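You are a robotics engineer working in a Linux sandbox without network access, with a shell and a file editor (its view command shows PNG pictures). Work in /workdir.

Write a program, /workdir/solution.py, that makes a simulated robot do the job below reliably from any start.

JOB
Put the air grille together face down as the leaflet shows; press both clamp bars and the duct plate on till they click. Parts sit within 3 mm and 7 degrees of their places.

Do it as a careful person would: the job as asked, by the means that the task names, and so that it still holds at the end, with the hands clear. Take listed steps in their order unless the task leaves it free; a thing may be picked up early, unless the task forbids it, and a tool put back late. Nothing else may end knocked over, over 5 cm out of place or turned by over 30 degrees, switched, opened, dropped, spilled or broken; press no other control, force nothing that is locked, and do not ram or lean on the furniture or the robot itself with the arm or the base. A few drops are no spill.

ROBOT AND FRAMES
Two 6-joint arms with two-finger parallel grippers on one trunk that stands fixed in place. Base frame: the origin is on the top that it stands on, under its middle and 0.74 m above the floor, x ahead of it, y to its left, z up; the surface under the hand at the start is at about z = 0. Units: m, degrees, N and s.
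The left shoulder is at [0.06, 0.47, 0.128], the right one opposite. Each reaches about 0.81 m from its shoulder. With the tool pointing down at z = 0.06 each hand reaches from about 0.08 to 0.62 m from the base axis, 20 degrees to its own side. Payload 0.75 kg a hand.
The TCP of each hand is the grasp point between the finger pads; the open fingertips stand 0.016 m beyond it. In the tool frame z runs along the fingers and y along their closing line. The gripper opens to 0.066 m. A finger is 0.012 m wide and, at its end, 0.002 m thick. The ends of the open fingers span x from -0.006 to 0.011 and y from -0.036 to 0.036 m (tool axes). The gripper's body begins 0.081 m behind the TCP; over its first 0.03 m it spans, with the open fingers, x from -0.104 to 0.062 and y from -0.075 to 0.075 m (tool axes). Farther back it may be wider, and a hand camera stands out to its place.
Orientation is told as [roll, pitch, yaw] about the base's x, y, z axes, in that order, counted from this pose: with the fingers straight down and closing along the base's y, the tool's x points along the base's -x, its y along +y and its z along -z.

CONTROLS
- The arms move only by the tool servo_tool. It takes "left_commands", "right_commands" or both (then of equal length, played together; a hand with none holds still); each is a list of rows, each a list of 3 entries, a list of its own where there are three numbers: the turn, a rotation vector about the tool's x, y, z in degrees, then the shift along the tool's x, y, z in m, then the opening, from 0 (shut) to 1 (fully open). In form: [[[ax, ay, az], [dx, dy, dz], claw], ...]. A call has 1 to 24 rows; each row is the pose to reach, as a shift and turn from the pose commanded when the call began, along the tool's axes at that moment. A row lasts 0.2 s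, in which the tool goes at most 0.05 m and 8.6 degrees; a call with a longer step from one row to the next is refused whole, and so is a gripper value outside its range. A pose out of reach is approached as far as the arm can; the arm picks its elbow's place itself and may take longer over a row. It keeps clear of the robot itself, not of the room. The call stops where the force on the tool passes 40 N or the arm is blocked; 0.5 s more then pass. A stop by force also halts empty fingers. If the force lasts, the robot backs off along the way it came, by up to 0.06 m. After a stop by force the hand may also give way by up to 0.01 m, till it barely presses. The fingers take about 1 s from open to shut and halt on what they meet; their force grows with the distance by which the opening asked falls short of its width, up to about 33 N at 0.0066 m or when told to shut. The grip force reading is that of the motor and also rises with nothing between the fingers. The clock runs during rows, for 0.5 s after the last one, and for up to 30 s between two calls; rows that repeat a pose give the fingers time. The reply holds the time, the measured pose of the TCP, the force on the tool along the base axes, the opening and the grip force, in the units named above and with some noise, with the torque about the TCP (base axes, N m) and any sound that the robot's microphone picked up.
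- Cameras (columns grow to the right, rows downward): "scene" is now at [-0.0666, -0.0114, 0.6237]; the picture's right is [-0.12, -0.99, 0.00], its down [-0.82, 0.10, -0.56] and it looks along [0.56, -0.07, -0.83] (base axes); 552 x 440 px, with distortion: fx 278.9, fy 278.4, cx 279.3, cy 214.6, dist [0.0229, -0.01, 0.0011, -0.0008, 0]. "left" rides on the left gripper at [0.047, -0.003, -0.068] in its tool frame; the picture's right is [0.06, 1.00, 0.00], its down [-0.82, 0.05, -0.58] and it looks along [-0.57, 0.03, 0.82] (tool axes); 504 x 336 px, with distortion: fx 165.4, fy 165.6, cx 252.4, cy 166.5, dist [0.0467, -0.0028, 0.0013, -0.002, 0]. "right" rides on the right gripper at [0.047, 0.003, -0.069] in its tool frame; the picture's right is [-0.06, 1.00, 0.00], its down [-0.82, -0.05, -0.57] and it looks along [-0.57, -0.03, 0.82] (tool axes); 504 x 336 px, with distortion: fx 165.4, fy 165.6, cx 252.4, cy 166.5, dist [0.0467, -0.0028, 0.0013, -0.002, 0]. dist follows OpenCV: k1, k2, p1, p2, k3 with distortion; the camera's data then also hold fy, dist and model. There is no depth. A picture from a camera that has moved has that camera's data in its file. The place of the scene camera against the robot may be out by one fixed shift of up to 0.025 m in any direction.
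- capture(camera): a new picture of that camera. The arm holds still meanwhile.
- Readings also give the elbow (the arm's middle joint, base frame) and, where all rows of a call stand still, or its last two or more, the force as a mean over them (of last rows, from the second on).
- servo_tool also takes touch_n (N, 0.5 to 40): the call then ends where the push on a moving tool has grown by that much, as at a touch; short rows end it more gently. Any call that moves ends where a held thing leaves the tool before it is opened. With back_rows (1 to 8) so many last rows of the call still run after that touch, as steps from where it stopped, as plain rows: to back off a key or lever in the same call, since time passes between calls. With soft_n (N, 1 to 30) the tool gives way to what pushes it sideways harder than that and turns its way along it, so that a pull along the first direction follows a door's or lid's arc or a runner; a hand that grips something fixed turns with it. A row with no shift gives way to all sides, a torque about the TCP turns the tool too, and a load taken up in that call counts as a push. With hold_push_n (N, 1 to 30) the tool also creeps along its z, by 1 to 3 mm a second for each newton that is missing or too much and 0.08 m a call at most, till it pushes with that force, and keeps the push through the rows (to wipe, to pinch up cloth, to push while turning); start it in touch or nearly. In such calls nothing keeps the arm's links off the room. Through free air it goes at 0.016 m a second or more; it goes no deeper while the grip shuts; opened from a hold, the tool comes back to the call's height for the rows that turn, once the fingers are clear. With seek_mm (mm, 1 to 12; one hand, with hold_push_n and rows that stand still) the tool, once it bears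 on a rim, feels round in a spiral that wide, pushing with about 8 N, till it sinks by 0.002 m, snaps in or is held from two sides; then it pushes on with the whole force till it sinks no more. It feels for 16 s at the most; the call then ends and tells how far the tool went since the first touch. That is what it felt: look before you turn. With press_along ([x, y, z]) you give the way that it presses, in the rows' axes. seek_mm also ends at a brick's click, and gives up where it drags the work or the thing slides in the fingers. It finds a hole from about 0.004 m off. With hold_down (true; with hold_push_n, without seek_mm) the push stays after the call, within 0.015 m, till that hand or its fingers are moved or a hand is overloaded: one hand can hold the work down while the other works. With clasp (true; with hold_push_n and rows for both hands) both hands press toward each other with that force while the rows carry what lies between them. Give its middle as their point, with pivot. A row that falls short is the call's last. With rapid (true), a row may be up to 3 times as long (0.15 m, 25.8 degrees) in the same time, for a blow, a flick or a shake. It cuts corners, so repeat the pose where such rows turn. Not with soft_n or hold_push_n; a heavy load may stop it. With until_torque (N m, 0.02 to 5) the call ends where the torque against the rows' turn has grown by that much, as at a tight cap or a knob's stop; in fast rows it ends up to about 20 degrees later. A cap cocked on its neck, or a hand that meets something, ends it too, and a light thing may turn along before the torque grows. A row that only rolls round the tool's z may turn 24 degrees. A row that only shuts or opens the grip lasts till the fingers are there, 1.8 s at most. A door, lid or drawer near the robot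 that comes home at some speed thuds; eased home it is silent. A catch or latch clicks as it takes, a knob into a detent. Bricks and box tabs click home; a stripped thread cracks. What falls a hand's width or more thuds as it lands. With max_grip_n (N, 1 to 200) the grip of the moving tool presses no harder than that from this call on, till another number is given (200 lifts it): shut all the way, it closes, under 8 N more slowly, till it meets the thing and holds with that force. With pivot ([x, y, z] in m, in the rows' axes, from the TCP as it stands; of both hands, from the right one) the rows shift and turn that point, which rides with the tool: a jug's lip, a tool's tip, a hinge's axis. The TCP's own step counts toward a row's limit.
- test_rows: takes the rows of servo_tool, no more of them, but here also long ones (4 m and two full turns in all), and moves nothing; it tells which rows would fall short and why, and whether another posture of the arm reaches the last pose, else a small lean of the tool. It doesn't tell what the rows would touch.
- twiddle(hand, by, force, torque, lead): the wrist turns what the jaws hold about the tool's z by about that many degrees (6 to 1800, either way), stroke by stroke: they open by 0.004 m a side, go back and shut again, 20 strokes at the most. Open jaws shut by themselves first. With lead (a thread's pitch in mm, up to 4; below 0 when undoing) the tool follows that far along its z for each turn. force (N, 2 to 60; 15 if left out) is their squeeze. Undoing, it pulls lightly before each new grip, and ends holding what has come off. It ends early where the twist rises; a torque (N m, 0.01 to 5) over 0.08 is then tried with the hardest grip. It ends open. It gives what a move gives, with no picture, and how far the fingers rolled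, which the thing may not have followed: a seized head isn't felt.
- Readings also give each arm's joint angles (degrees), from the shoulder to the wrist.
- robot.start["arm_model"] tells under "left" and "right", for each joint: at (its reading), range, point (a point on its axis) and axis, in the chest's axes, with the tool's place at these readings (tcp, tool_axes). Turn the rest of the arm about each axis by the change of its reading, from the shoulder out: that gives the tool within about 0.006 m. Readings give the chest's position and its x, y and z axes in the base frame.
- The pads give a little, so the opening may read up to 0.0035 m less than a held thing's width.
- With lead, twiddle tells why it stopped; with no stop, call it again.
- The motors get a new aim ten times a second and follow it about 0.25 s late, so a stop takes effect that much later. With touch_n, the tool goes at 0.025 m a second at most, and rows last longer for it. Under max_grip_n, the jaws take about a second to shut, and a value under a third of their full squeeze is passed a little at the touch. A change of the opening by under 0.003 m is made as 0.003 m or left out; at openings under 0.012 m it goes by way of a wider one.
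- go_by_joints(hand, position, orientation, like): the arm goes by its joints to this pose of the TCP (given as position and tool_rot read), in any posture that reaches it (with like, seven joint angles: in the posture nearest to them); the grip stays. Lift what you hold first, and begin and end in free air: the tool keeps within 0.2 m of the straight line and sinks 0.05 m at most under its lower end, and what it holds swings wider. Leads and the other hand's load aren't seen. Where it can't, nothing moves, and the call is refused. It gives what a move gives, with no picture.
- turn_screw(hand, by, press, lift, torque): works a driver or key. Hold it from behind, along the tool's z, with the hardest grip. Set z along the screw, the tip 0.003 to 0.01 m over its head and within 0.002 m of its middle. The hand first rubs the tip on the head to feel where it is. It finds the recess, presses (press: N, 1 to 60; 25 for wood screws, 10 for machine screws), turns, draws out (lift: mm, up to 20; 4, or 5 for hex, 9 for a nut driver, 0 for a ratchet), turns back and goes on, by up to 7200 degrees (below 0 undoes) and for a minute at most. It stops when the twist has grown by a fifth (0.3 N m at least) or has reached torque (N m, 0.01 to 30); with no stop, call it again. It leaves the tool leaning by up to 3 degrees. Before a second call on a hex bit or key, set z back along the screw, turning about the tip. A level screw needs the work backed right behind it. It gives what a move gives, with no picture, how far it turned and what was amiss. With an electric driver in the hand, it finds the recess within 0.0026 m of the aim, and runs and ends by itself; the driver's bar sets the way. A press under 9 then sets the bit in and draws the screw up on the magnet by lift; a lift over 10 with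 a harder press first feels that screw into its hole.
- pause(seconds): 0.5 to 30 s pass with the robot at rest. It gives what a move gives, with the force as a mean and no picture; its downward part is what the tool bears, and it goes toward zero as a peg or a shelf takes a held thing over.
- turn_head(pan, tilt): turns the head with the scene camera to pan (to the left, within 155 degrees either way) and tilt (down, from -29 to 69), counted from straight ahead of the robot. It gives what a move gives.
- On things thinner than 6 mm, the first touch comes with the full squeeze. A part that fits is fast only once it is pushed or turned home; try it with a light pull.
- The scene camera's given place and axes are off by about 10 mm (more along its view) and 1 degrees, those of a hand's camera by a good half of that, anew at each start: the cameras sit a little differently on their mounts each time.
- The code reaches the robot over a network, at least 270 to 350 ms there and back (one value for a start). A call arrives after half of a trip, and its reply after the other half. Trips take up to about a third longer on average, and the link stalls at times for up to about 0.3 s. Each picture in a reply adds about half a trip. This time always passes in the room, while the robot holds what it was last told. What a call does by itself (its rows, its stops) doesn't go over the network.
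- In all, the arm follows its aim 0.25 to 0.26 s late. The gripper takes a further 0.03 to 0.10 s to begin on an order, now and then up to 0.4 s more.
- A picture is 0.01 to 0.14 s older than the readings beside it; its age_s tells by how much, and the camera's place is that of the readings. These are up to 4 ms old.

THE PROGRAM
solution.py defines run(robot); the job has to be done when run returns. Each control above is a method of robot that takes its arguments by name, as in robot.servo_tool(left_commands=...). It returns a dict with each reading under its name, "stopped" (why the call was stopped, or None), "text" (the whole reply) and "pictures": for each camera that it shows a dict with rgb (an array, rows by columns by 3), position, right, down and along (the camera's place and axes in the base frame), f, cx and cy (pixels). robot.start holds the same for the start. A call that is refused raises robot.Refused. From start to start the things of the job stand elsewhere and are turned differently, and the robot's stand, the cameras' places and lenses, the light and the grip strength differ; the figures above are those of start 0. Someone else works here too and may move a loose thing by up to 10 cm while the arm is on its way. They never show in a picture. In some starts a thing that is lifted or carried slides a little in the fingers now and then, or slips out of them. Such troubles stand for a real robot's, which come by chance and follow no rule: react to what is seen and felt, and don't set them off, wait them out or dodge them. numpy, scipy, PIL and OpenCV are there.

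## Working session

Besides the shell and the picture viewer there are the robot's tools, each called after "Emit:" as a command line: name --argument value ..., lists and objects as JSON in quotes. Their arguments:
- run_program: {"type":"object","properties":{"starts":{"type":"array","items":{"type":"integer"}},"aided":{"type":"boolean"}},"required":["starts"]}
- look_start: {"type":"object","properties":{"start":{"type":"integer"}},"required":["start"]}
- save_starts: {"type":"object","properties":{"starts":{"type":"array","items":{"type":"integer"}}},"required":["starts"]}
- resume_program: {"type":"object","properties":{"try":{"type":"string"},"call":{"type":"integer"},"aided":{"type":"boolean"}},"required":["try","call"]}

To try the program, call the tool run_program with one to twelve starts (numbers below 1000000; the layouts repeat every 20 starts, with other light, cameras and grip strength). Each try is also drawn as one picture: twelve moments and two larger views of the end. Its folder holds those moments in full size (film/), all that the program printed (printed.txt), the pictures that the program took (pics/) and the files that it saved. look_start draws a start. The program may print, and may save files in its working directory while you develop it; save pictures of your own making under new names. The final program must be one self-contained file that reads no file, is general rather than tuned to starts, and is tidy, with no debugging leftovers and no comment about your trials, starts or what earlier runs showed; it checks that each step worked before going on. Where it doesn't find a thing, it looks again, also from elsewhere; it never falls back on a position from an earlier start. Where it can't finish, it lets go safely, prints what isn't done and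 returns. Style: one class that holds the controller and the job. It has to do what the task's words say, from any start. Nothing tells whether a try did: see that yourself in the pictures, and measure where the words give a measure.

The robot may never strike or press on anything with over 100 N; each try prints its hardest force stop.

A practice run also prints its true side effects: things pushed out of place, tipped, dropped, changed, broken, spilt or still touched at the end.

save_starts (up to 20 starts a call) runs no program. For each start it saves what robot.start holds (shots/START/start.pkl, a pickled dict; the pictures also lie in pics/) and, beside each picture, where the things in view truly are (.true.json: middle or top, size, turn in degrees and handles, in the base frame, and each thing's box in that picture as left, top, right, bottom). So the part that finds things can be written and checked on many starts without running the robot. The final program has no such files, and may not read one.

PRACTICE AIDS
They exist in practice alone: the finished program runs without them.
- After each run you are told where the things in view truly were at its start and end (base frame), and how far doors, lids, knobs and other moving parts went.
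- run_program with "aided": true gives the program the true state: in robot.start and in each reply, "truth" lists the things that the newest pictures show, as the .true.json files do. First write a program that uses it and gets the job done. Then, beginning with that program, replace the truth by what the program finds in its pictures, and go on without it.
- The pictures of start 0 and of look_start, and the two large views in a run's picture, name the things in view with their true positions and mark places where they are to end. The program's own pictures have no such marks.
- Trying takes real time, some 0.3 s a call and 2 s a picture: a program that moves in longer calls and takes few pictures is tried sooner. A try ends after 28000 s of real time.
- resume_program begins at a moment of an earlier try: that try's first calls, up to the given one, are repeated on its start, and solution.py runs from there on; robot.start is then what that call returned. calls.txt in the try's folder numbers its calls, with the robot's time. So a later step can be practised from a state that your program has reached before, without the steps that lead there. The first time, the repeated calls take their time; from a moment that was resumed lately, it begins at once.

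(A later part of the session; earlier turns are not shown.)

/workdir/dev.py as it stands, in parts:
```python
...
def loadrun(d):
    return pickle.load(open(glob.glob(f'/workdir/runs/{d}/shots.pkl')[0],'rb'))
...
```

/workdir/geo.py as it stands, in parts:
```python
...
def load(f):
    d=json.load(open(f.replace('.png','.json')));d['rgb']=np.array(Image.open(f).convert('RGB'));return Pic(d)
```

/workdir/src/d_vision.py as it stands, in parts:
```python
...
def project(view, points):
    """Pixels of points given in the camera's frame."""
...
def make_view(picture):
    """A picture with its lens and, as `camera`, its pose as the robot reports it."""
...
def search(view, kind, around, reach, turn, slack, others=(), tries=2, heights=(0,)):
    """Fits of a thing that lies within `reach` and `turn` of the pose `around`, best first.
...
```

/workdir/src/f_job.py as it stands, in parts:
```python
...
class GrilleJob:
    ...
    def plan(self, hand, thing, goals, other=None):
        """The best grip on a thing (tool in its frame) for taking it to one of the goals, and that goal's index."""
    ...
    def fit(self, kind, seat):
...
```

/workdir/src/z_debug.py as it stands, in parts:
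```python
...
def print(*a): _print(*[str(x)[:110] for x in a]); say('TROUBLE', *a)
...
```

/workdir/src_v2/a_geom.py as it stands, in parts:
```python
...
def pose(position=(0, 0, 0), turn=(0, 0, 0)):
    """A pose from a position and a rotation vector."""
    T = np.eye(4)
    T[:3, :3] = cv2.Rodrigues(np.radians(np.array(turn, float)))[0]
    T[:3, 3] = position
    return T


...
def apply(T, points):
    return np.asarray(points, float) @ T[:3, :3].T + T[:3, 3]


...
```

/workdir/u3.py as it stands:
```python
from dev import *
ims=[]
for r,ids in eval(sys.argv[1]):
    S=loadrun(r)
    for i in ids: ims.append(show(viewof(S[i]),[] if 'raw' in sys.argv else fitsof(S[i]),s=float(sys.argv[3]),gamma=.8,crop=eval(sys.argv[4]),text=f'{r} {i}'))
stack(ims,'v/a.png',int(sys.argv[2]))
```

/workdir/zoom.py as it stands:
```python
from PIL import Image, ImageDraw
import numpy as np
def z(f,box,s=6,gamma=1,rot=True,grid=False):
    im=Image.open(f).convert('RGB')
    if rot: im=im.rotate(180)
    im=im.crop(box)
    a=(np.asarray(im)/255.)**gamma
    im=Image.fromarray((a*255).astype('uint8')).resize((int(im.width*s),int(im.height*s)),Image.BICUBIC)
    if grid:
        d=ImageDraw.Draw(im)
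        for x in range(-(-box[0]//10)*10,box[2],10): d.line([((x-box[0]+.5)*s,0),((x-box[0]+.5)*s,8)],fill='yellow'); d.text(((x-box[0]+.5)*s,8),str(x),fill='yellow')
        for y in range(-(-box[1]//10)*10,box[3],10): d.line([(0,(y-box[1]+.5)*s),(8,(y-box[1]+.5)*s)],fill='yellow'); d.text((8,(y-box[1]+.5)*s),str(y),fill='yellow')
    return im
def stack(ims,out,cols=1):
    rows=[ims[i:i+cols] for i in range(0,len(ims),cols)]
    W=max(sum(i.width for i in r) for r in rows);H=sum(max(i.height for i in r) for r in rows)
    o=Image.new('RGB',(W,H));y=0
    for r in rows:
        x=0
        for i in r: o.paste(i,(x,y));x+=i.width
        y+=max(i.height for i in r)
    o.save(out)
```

View /workdir/v/a.png

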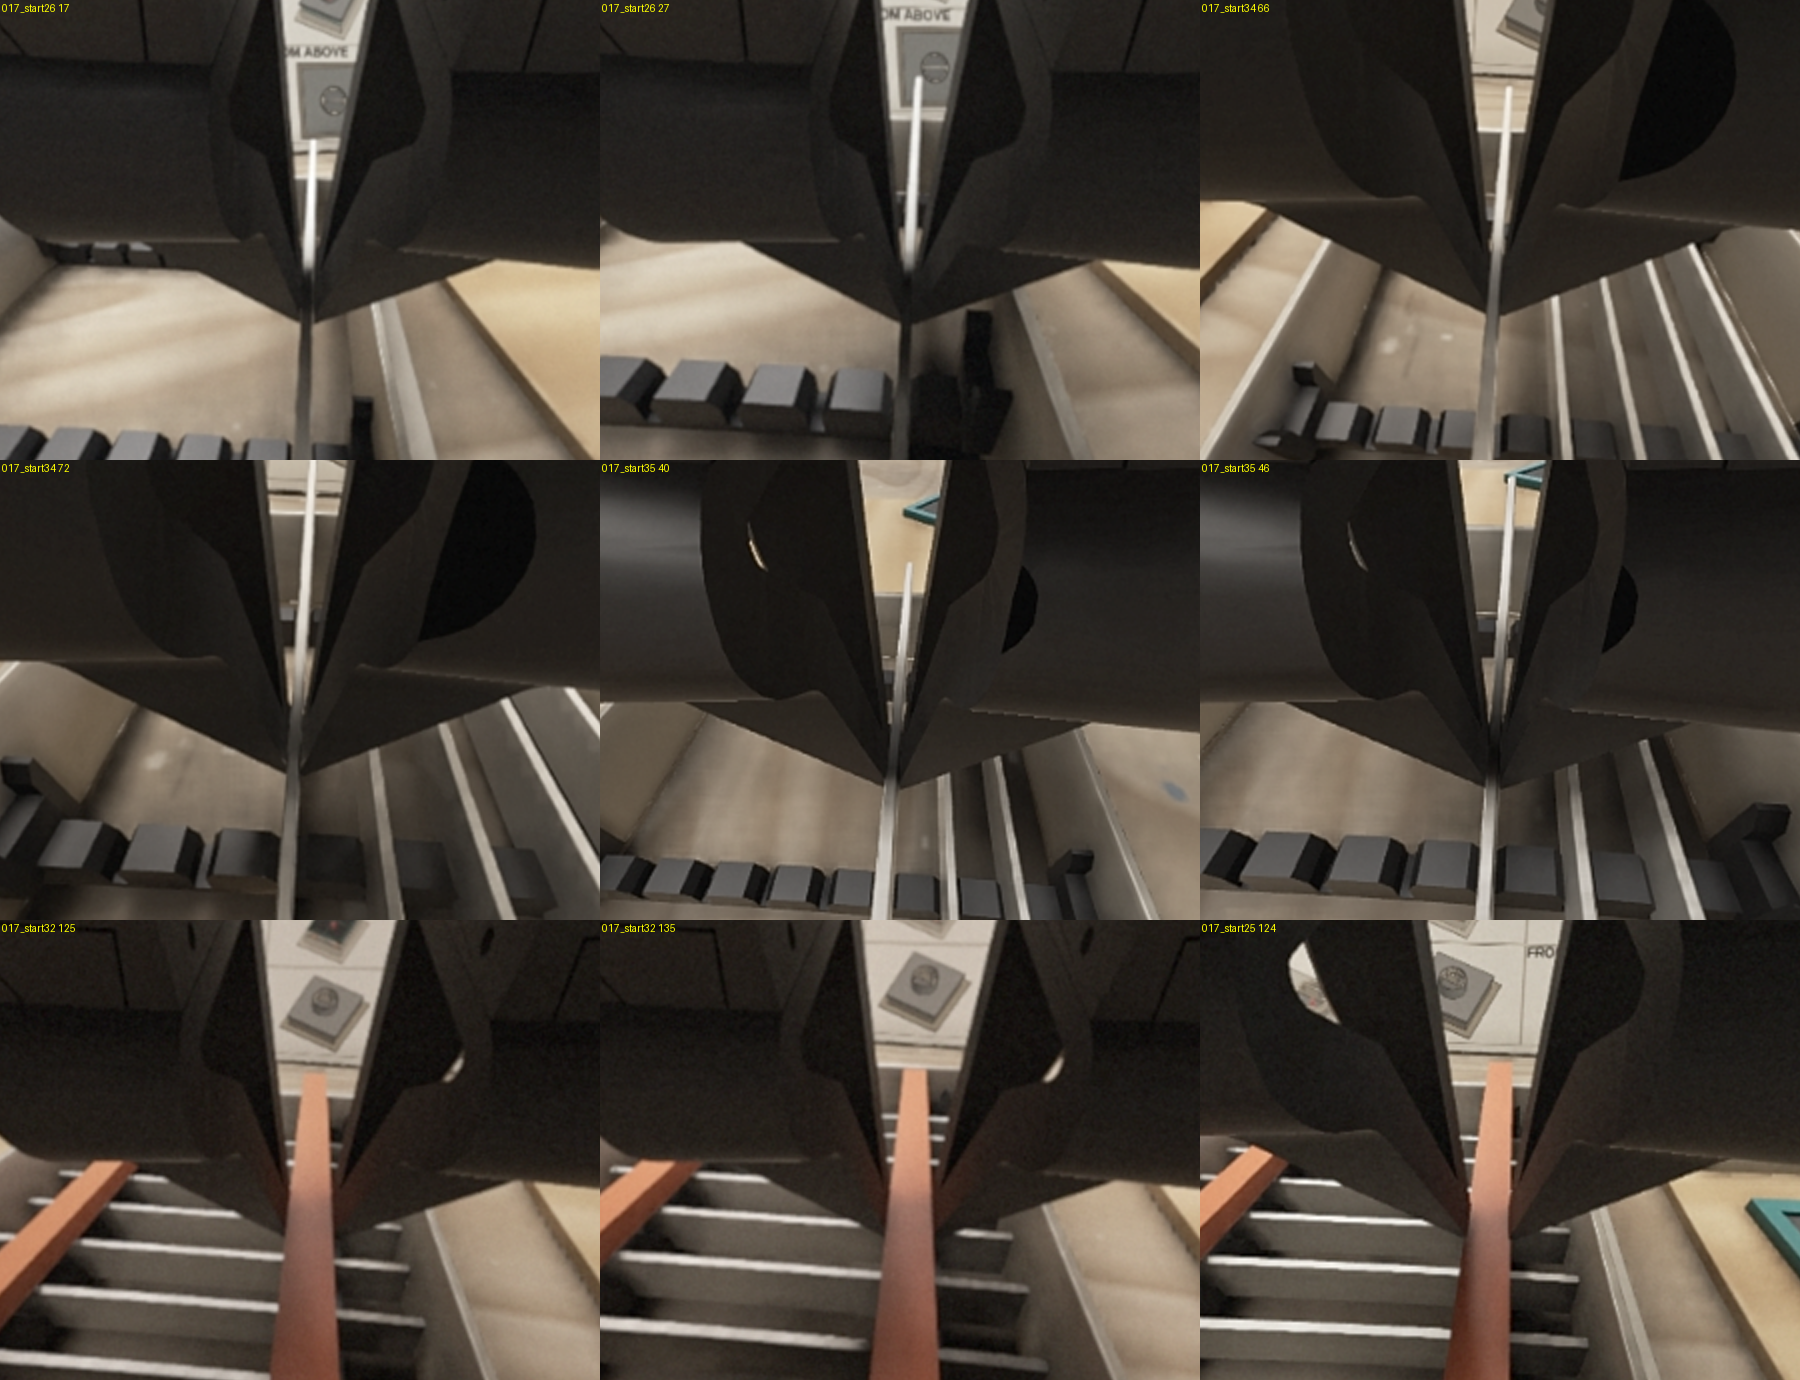

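```bash
cd /workdir; python u3.py "[('017_start26',(18,28)),('017_start34',(67,73)),('017_start35',(41,47)),('017_start32',(126,136)),('017_start25',(123,))]" 3 2 "(100,90,400,290)" raw
```

```text
(no output)
```

View /workdir/v/a.png

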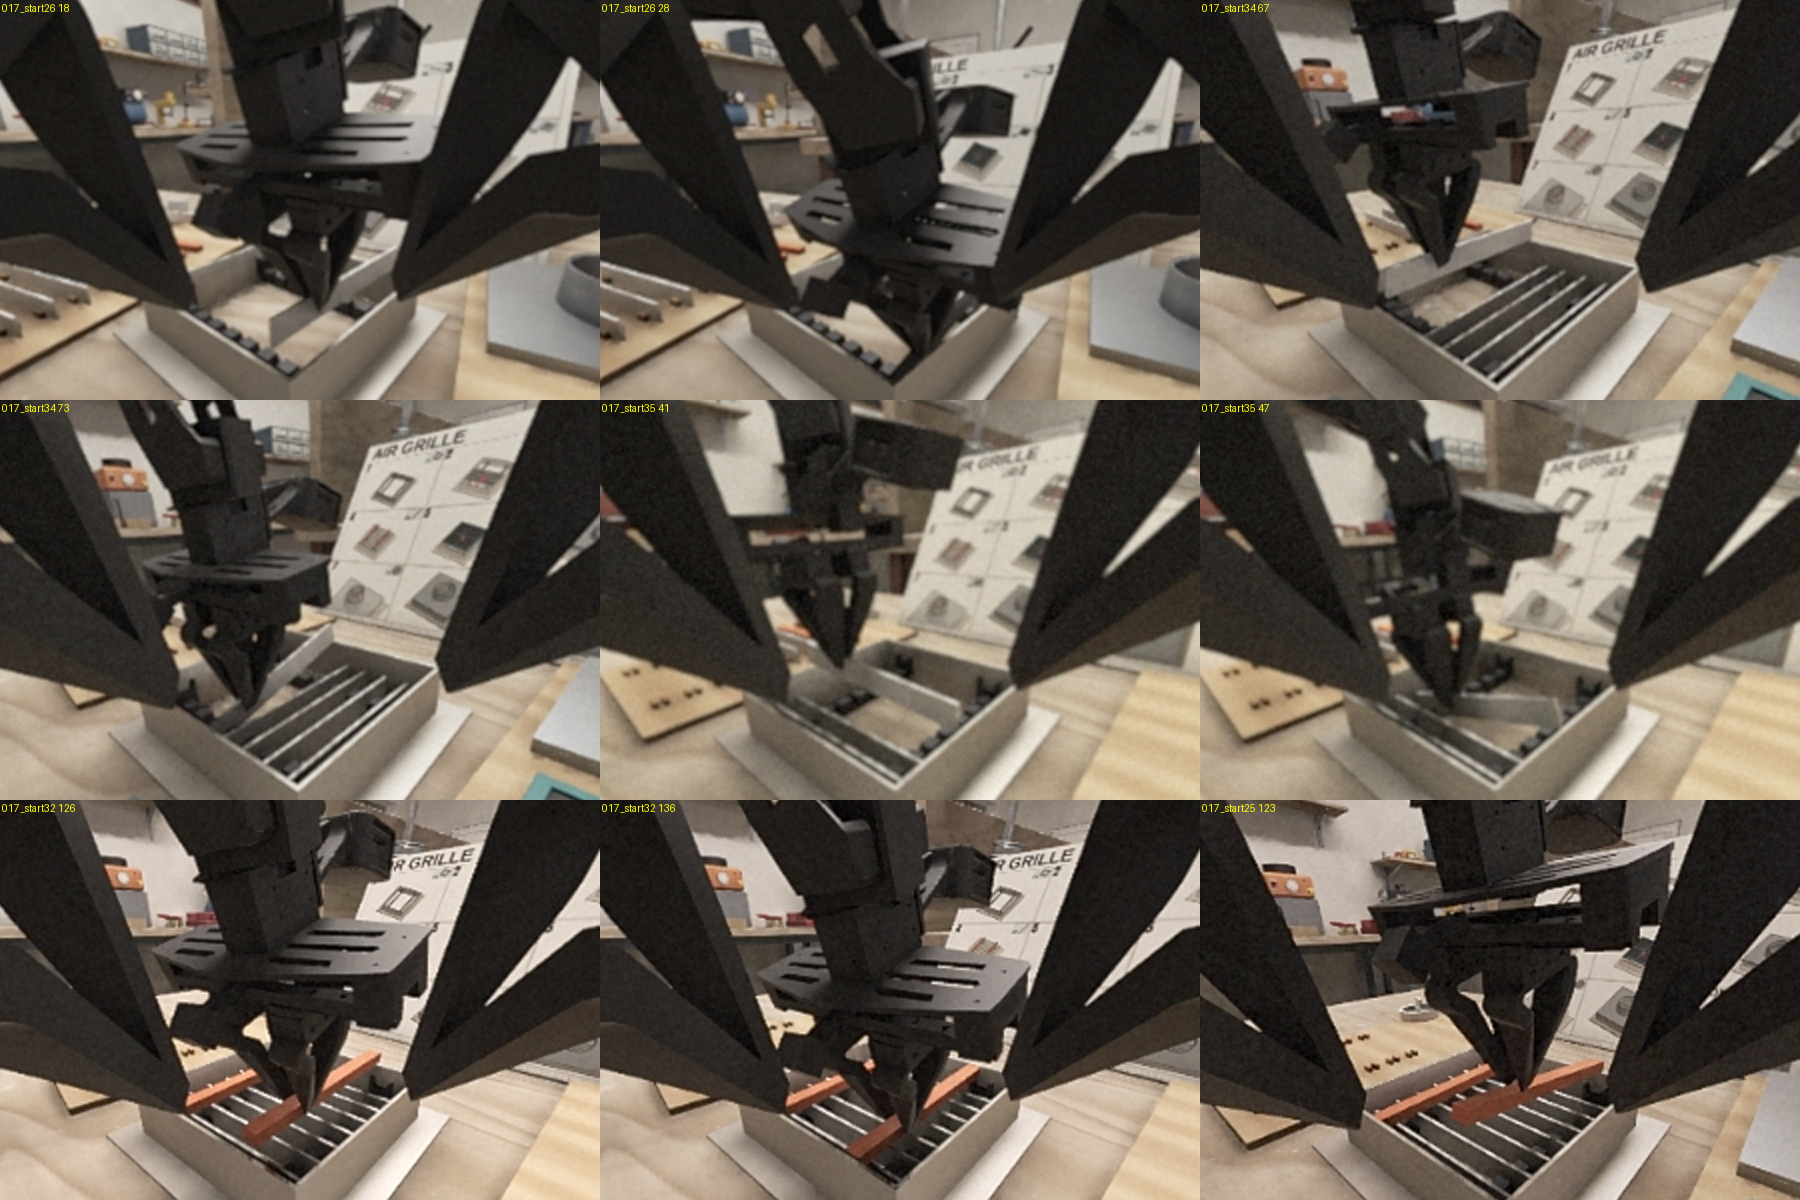

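```bash
cd /workdir; cat > u4.py <<'E'
import glob,re,numpy as np,sys
np.set_printoptions(precision=1,suppress=True,linewidth=200)
num=lambda s:np.array(re.search(r'\[(.*?)\]',s).group(1).split(),float)
for d in sorted(glob.glob('runs/016_*')+glob.glob('runs/017_*')):
    L=open(d+'/dev.txt').read().split('\n');first=False;out=[];big=[]
    for i,l in enumerate(L):
        if l.startswith('PLAN'): first=True;plan=l
        if 'MEASURE' in l and 'truth' in l:
            m=num(l);t=num(l.split('truth')[1]);tilt=int(re.search(r'tilt (\d+)',l).group(1));k=plan.split()[1]
            h=next((x for x in L[i-2:i] if 'held' in x),None)
            if first and h and k in('slat','clamp'):
                dd=num(h);e=m[0]-t[0]
                # seat x axis equals part x axis
                out.append((k[0],e-dd[0],e,m[2]-dd[2]-t[2]))
            if first and 3<=tilt<170: big.append((k,tilt,m-0,t))
            first=False
    print(d[5:],' '.join(f'{k}{a:+.0f}/{b:+.0f}' for k,a,b,c in out),'| z',np.mean([o[3] for o in out]).round(1) if out else '')
    for b in big: print('      slide',b)
E
python u4.py
```

```text
016_start1 s+1/+2 s-0/+1 s-1/-1 s-0/-1 s+0/-0 s-1/-1 s-1/+0 s-1/+0 s-1/-0 c+1/+0 c+1/-0 c+5/-3 c+8/+8 c-0/-0 | z -0.5
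016_start10 s+1/+14 s+0/+1 s+0/+1 s+0/+0 s+1/+2 s-0/+1 s+0/+0 s+0/+1 c-1/+1 c-0/+0 | z 1.0
      slide ('slat', 6, array([ 1.6,  0.8, 54.5,  0.1, -2.4, -0.3]), array([-11.9,   1. ,  51. ]))
      slide ('clamp', 4, array([-9.2, -1.9, 36.9,  0.2,  0.2, -0.6]), array([-9.3, -2.8, 36. ]))
016_start17 s-0/+1 s+1/+1 s-0/+1 s-0/+1 s-0/+0 s-1/+0 s-1/+0 c-2/-1 c-0/-0 | z 0.0
016_start18 s-1/+0 s+1/+1 s-1/+0 s+0/+2 s+1/+1 s+1/+1 s+0/+0 c-0/+5 c+0/+4 c-0/+2 c+0/+0 | z 0.4
016_start6  | z 
016_start7 s-0/+0 s+0/+1 s+0/+1 s+0/+1 s-0/+0 s-1/+0 s-1/-1 c+1/+0 c+1/-0 | z 0.1
017_start22 s+2/+0 s+1/+0 s+2/-0 s+1/-1 s+1/+1 s+0/-0 s+0/+0 c+1/-1 c+1/+0 | z 0.1
017_start23 s+2/-2 s+0/+0 s+1/-2 s-1/-1 s+0/+1 s-0/+0 s-0/-0 c-0/-0 c-1/-1 | z 0.8
      slide ('slat', 5, array([12.1,  1.3, 59.3, -0. ,  0.3,  0.4]), array([11.1,  1.4, 56. ]))
      slide ('slat', 3, array([13.3,  1.4, 59.8, -0.1,  0.6,  0.4]), array([13.2,  1.4, 57. ]))
      slide ('clamp', 3, array([-10.5,   2.1,  39.9,   0. ,  -2. ,  -0.7]), array([-9.5,  2.4, 41. ]))
017_start24 s-1/+0 s-1/+0 s+0/-0 s-0/+0 s-1/+0 s-1/+0 s-0/+0 c+0/-0 c-0/+1 | z 0.3
017_start25 s+0/+0 s-0/+1 s+1/+1 s+1/+1 s-0/+0 s-1/+0 s-0/+0 c+1/+0 c+3/-7 c+1/-0 | z 1.5
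      slide ('clamp', 9, array([-2.8,  2.5, 42.4, -1. ,  1.8, -0.2]), array([ 4.,  3., 32.]))
017_start26 s-2/+3 s-0/+5 | z 1.4
      slide ('slat', 3, array([  2.5, -11. ,  54.5,  -0.5,  -0.6,  -1. ]), array([ -2.3, -10.2,  54. ]))
017_start28 s-1/-1 s+1/+1 s+1/+0 s-1/-1 s-0/-2 s-0/-1 s-1/-1 c+0/+1 c-1/-2 | z -1.2
017_start29 s+0/-0 s+0/+0 s+0/+0 s-0/-1 s+0/-0 s-0/-1 s-1/-1 c+1/+1 c+1/+1 | z 0.8
017_start31 s+0/+0 s+0/+0 s+1/+0 s+0/-0 s+0/+0 s+0/-0 s+0/-1 c+0/+0 c+1/-0 | z 0.3
017_start32 s-1/+2 s-1/-1 s-1/-1 s-3/-1 s-2/-1 s-0/+0 s-1/-1 c-1/-1 c+0/+1 c+1/+1 c+0/+0 | z -0.6
017_start33 s-0/+0 s+0/+0 s-0/+1 s-0/+1 s-1/+1 s-0/-0 s-1/-1 c+1/+1 c-0/-1 | z 0.6
017_start34 s-1/+1 s-0/+1 s+1/+0 s-0/+0 s+0/+4 s+0/+1 s-1/+0 s-0/+0 c+1/+1 c-1/+1 | z 0.6
      slide ('clamp', 4, array([-7.6,  1.8, 37.2,  0.8, -4.4, -0.3]), array([-8.2,  2.5, 36. ]))
017_start35 s+0/-2 s+0/-1 s+2/-3 s+0/-1 s+0/+0 s+1/+1 s-0/-3 s+1/+1 c-1/+1 c+0/+0 | z -0.1
```

```bash
cd /workdir; cat > k0.py <<'E'
from dev import *
import re
num=lambda s:np.array(re.search(r'\[(.*?)\]',s).group(1).split(),float)
D=[]
for d in sorted(glob.glob('runs/016_*')+glob.glob('runs/017_*')):
    if not glob.glob(d+'/shots.pkl'): continue
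    S=loadrun(d[5:]);L=open(d+'/dev.txt').read().split('\n');first=False
    for i,l in enumerate(L):
        if l.startswith('PLAN'): first=True;kind_=l.split()[1];lean=int(re.search(r'lean (\d+)',l).group(1))
        if l.startswith('  look'): n=int(l.split()[1])
        if l.startswith('   held') and kind_ in('slat','clamp') and 'MEASURE' in L[i+1] and 'truth' in L[i+1]:
            sh=S[n];fit=sh['fits'][-1][1]['pose'];dd=num(l);F=sh['fits'][0][1]['pose']
            if first: taken=fit@inv(pose(dd[:3],dd[3:]));g=len(D)
            m=num(L[i+1]);t=num(L[i+1].split('truth')[1]);tilt=int(re.search(r'tilt (\d+)',L[i+1]).group(1))
            seat=fit@inv(pose(m[:3],m[3:]))
            D.append(dict(run=d[5:],n=n,kind='SLAT' if kind_=='slat' else 'BAR',first=first,g=g,lean=lean,taken=taken,fit=fit,seat=seat,t=t,tilt=tilt,pic=sh['pic'],mount=sh['mounts'][sh['cam']],width=sh['widths'][sh['cam']],F=F,yaw=int(re.search(r'yaw (-?\d+)',L[i+1]).group(1))))
            first=False
    del S
pickle.dump(D,open('k0.pkl','wb'));print(len(D),sum(d['first'] for d in D))
E
python k0.py; cat > k1.py <<'E'
from dev import *
D=pickle.load(open('k0.pkl','rb'))
K=sys.argv[1];ims=[];L=[d for d in D if d['first'] and d['kind']==K][int(sys.argv[2])::int(sys.argv[3])]
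for d in L:
    v=make_view(d['pic']);k=globals()[K];P=k.shape.solids[0][0];x,y,z=P.max(0);raw=d['pic']['rgb'];row=[]
    for pts,hw,hh in (([(x,-y,z),(x,y,z)],18,22),([(-x,-y,z),(-x,y,z),(-x,-y,0),(-x,y,0)],18,32)):
        pts=np.array(pts,float)
        if (d['mount']@d['taken'])[0,0]>0: pts[:,0]*=-1
        uv=project(v,apply(d['taken'],pts));c=uv.mean(0).round();s=3.5
        M=np.array([[-s,0,s*(c[0]+hw)],[0,-s,s*(c[1]+hh)]]);im=cv2.warpAffine(((raw/255.)**.7*255).astype('u1'),M,(int(2*hw*s),int(2*hh*s)),flags=cv2.INTER_CUBIC)
        for u in uv@M[:,:2].T+M[:,2]: cv2.circle(im,(int(u[0]),int(u[1])),1,(0,255,0),-1)
        row.append(im)
    im=Image.fromarray(np.vstack(row));ImageDraw.Draw(im).text((1,1),f"{d['run'][9:]} {d['n']} L{d['lean']} t{d['tilt']}",fill=(255,255,0));ims.append(im)
stack(ims[:45],'v/a.png',15)
E
python k1.py SLAT 0 3
```

```text
675 150
```

View /workdir/v/a.png

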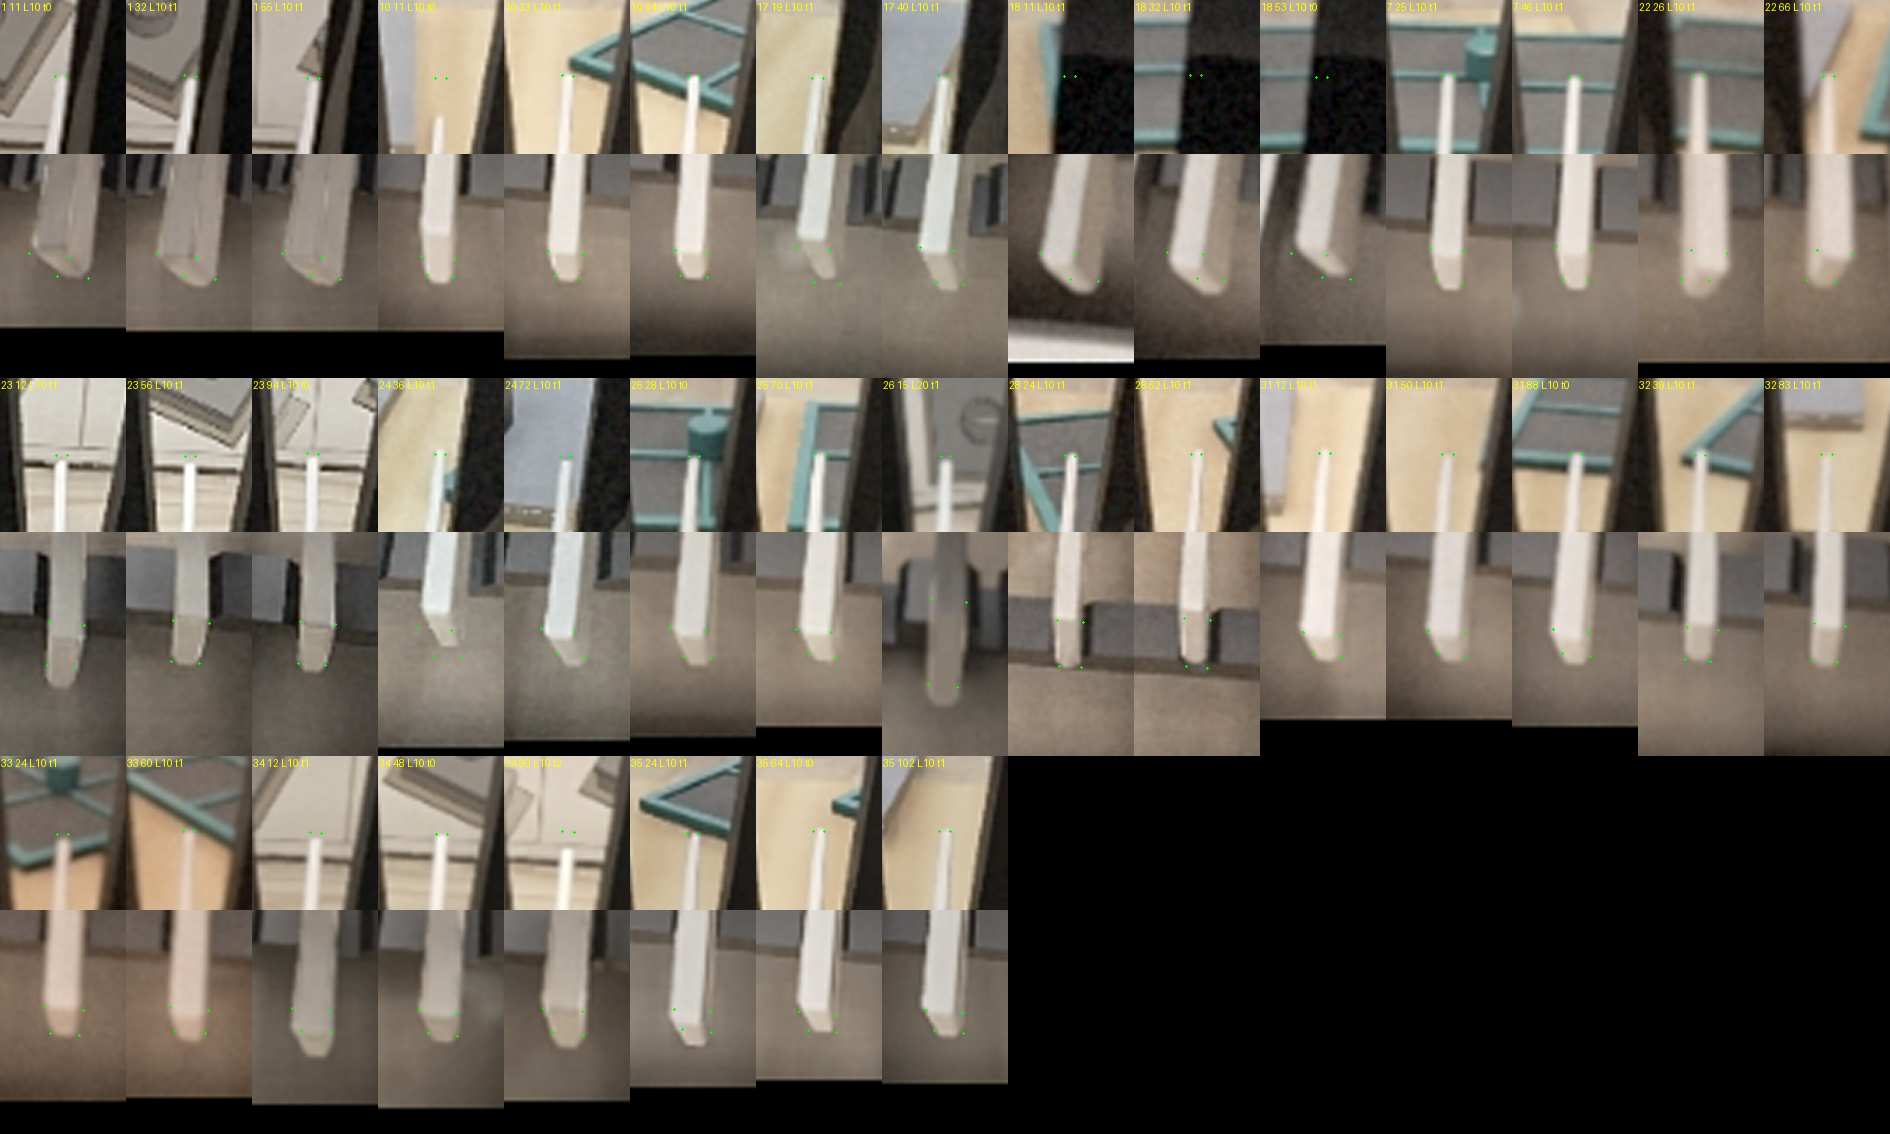

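```bash
cd /workdir; sed -i 's/,18,22),(/,24,22),(/; s/,18,32))/,24,32))/; s/s=3.5/s=2.6/' k1.py; python k1.py BAR 0 1
```

```text
(no output)
```

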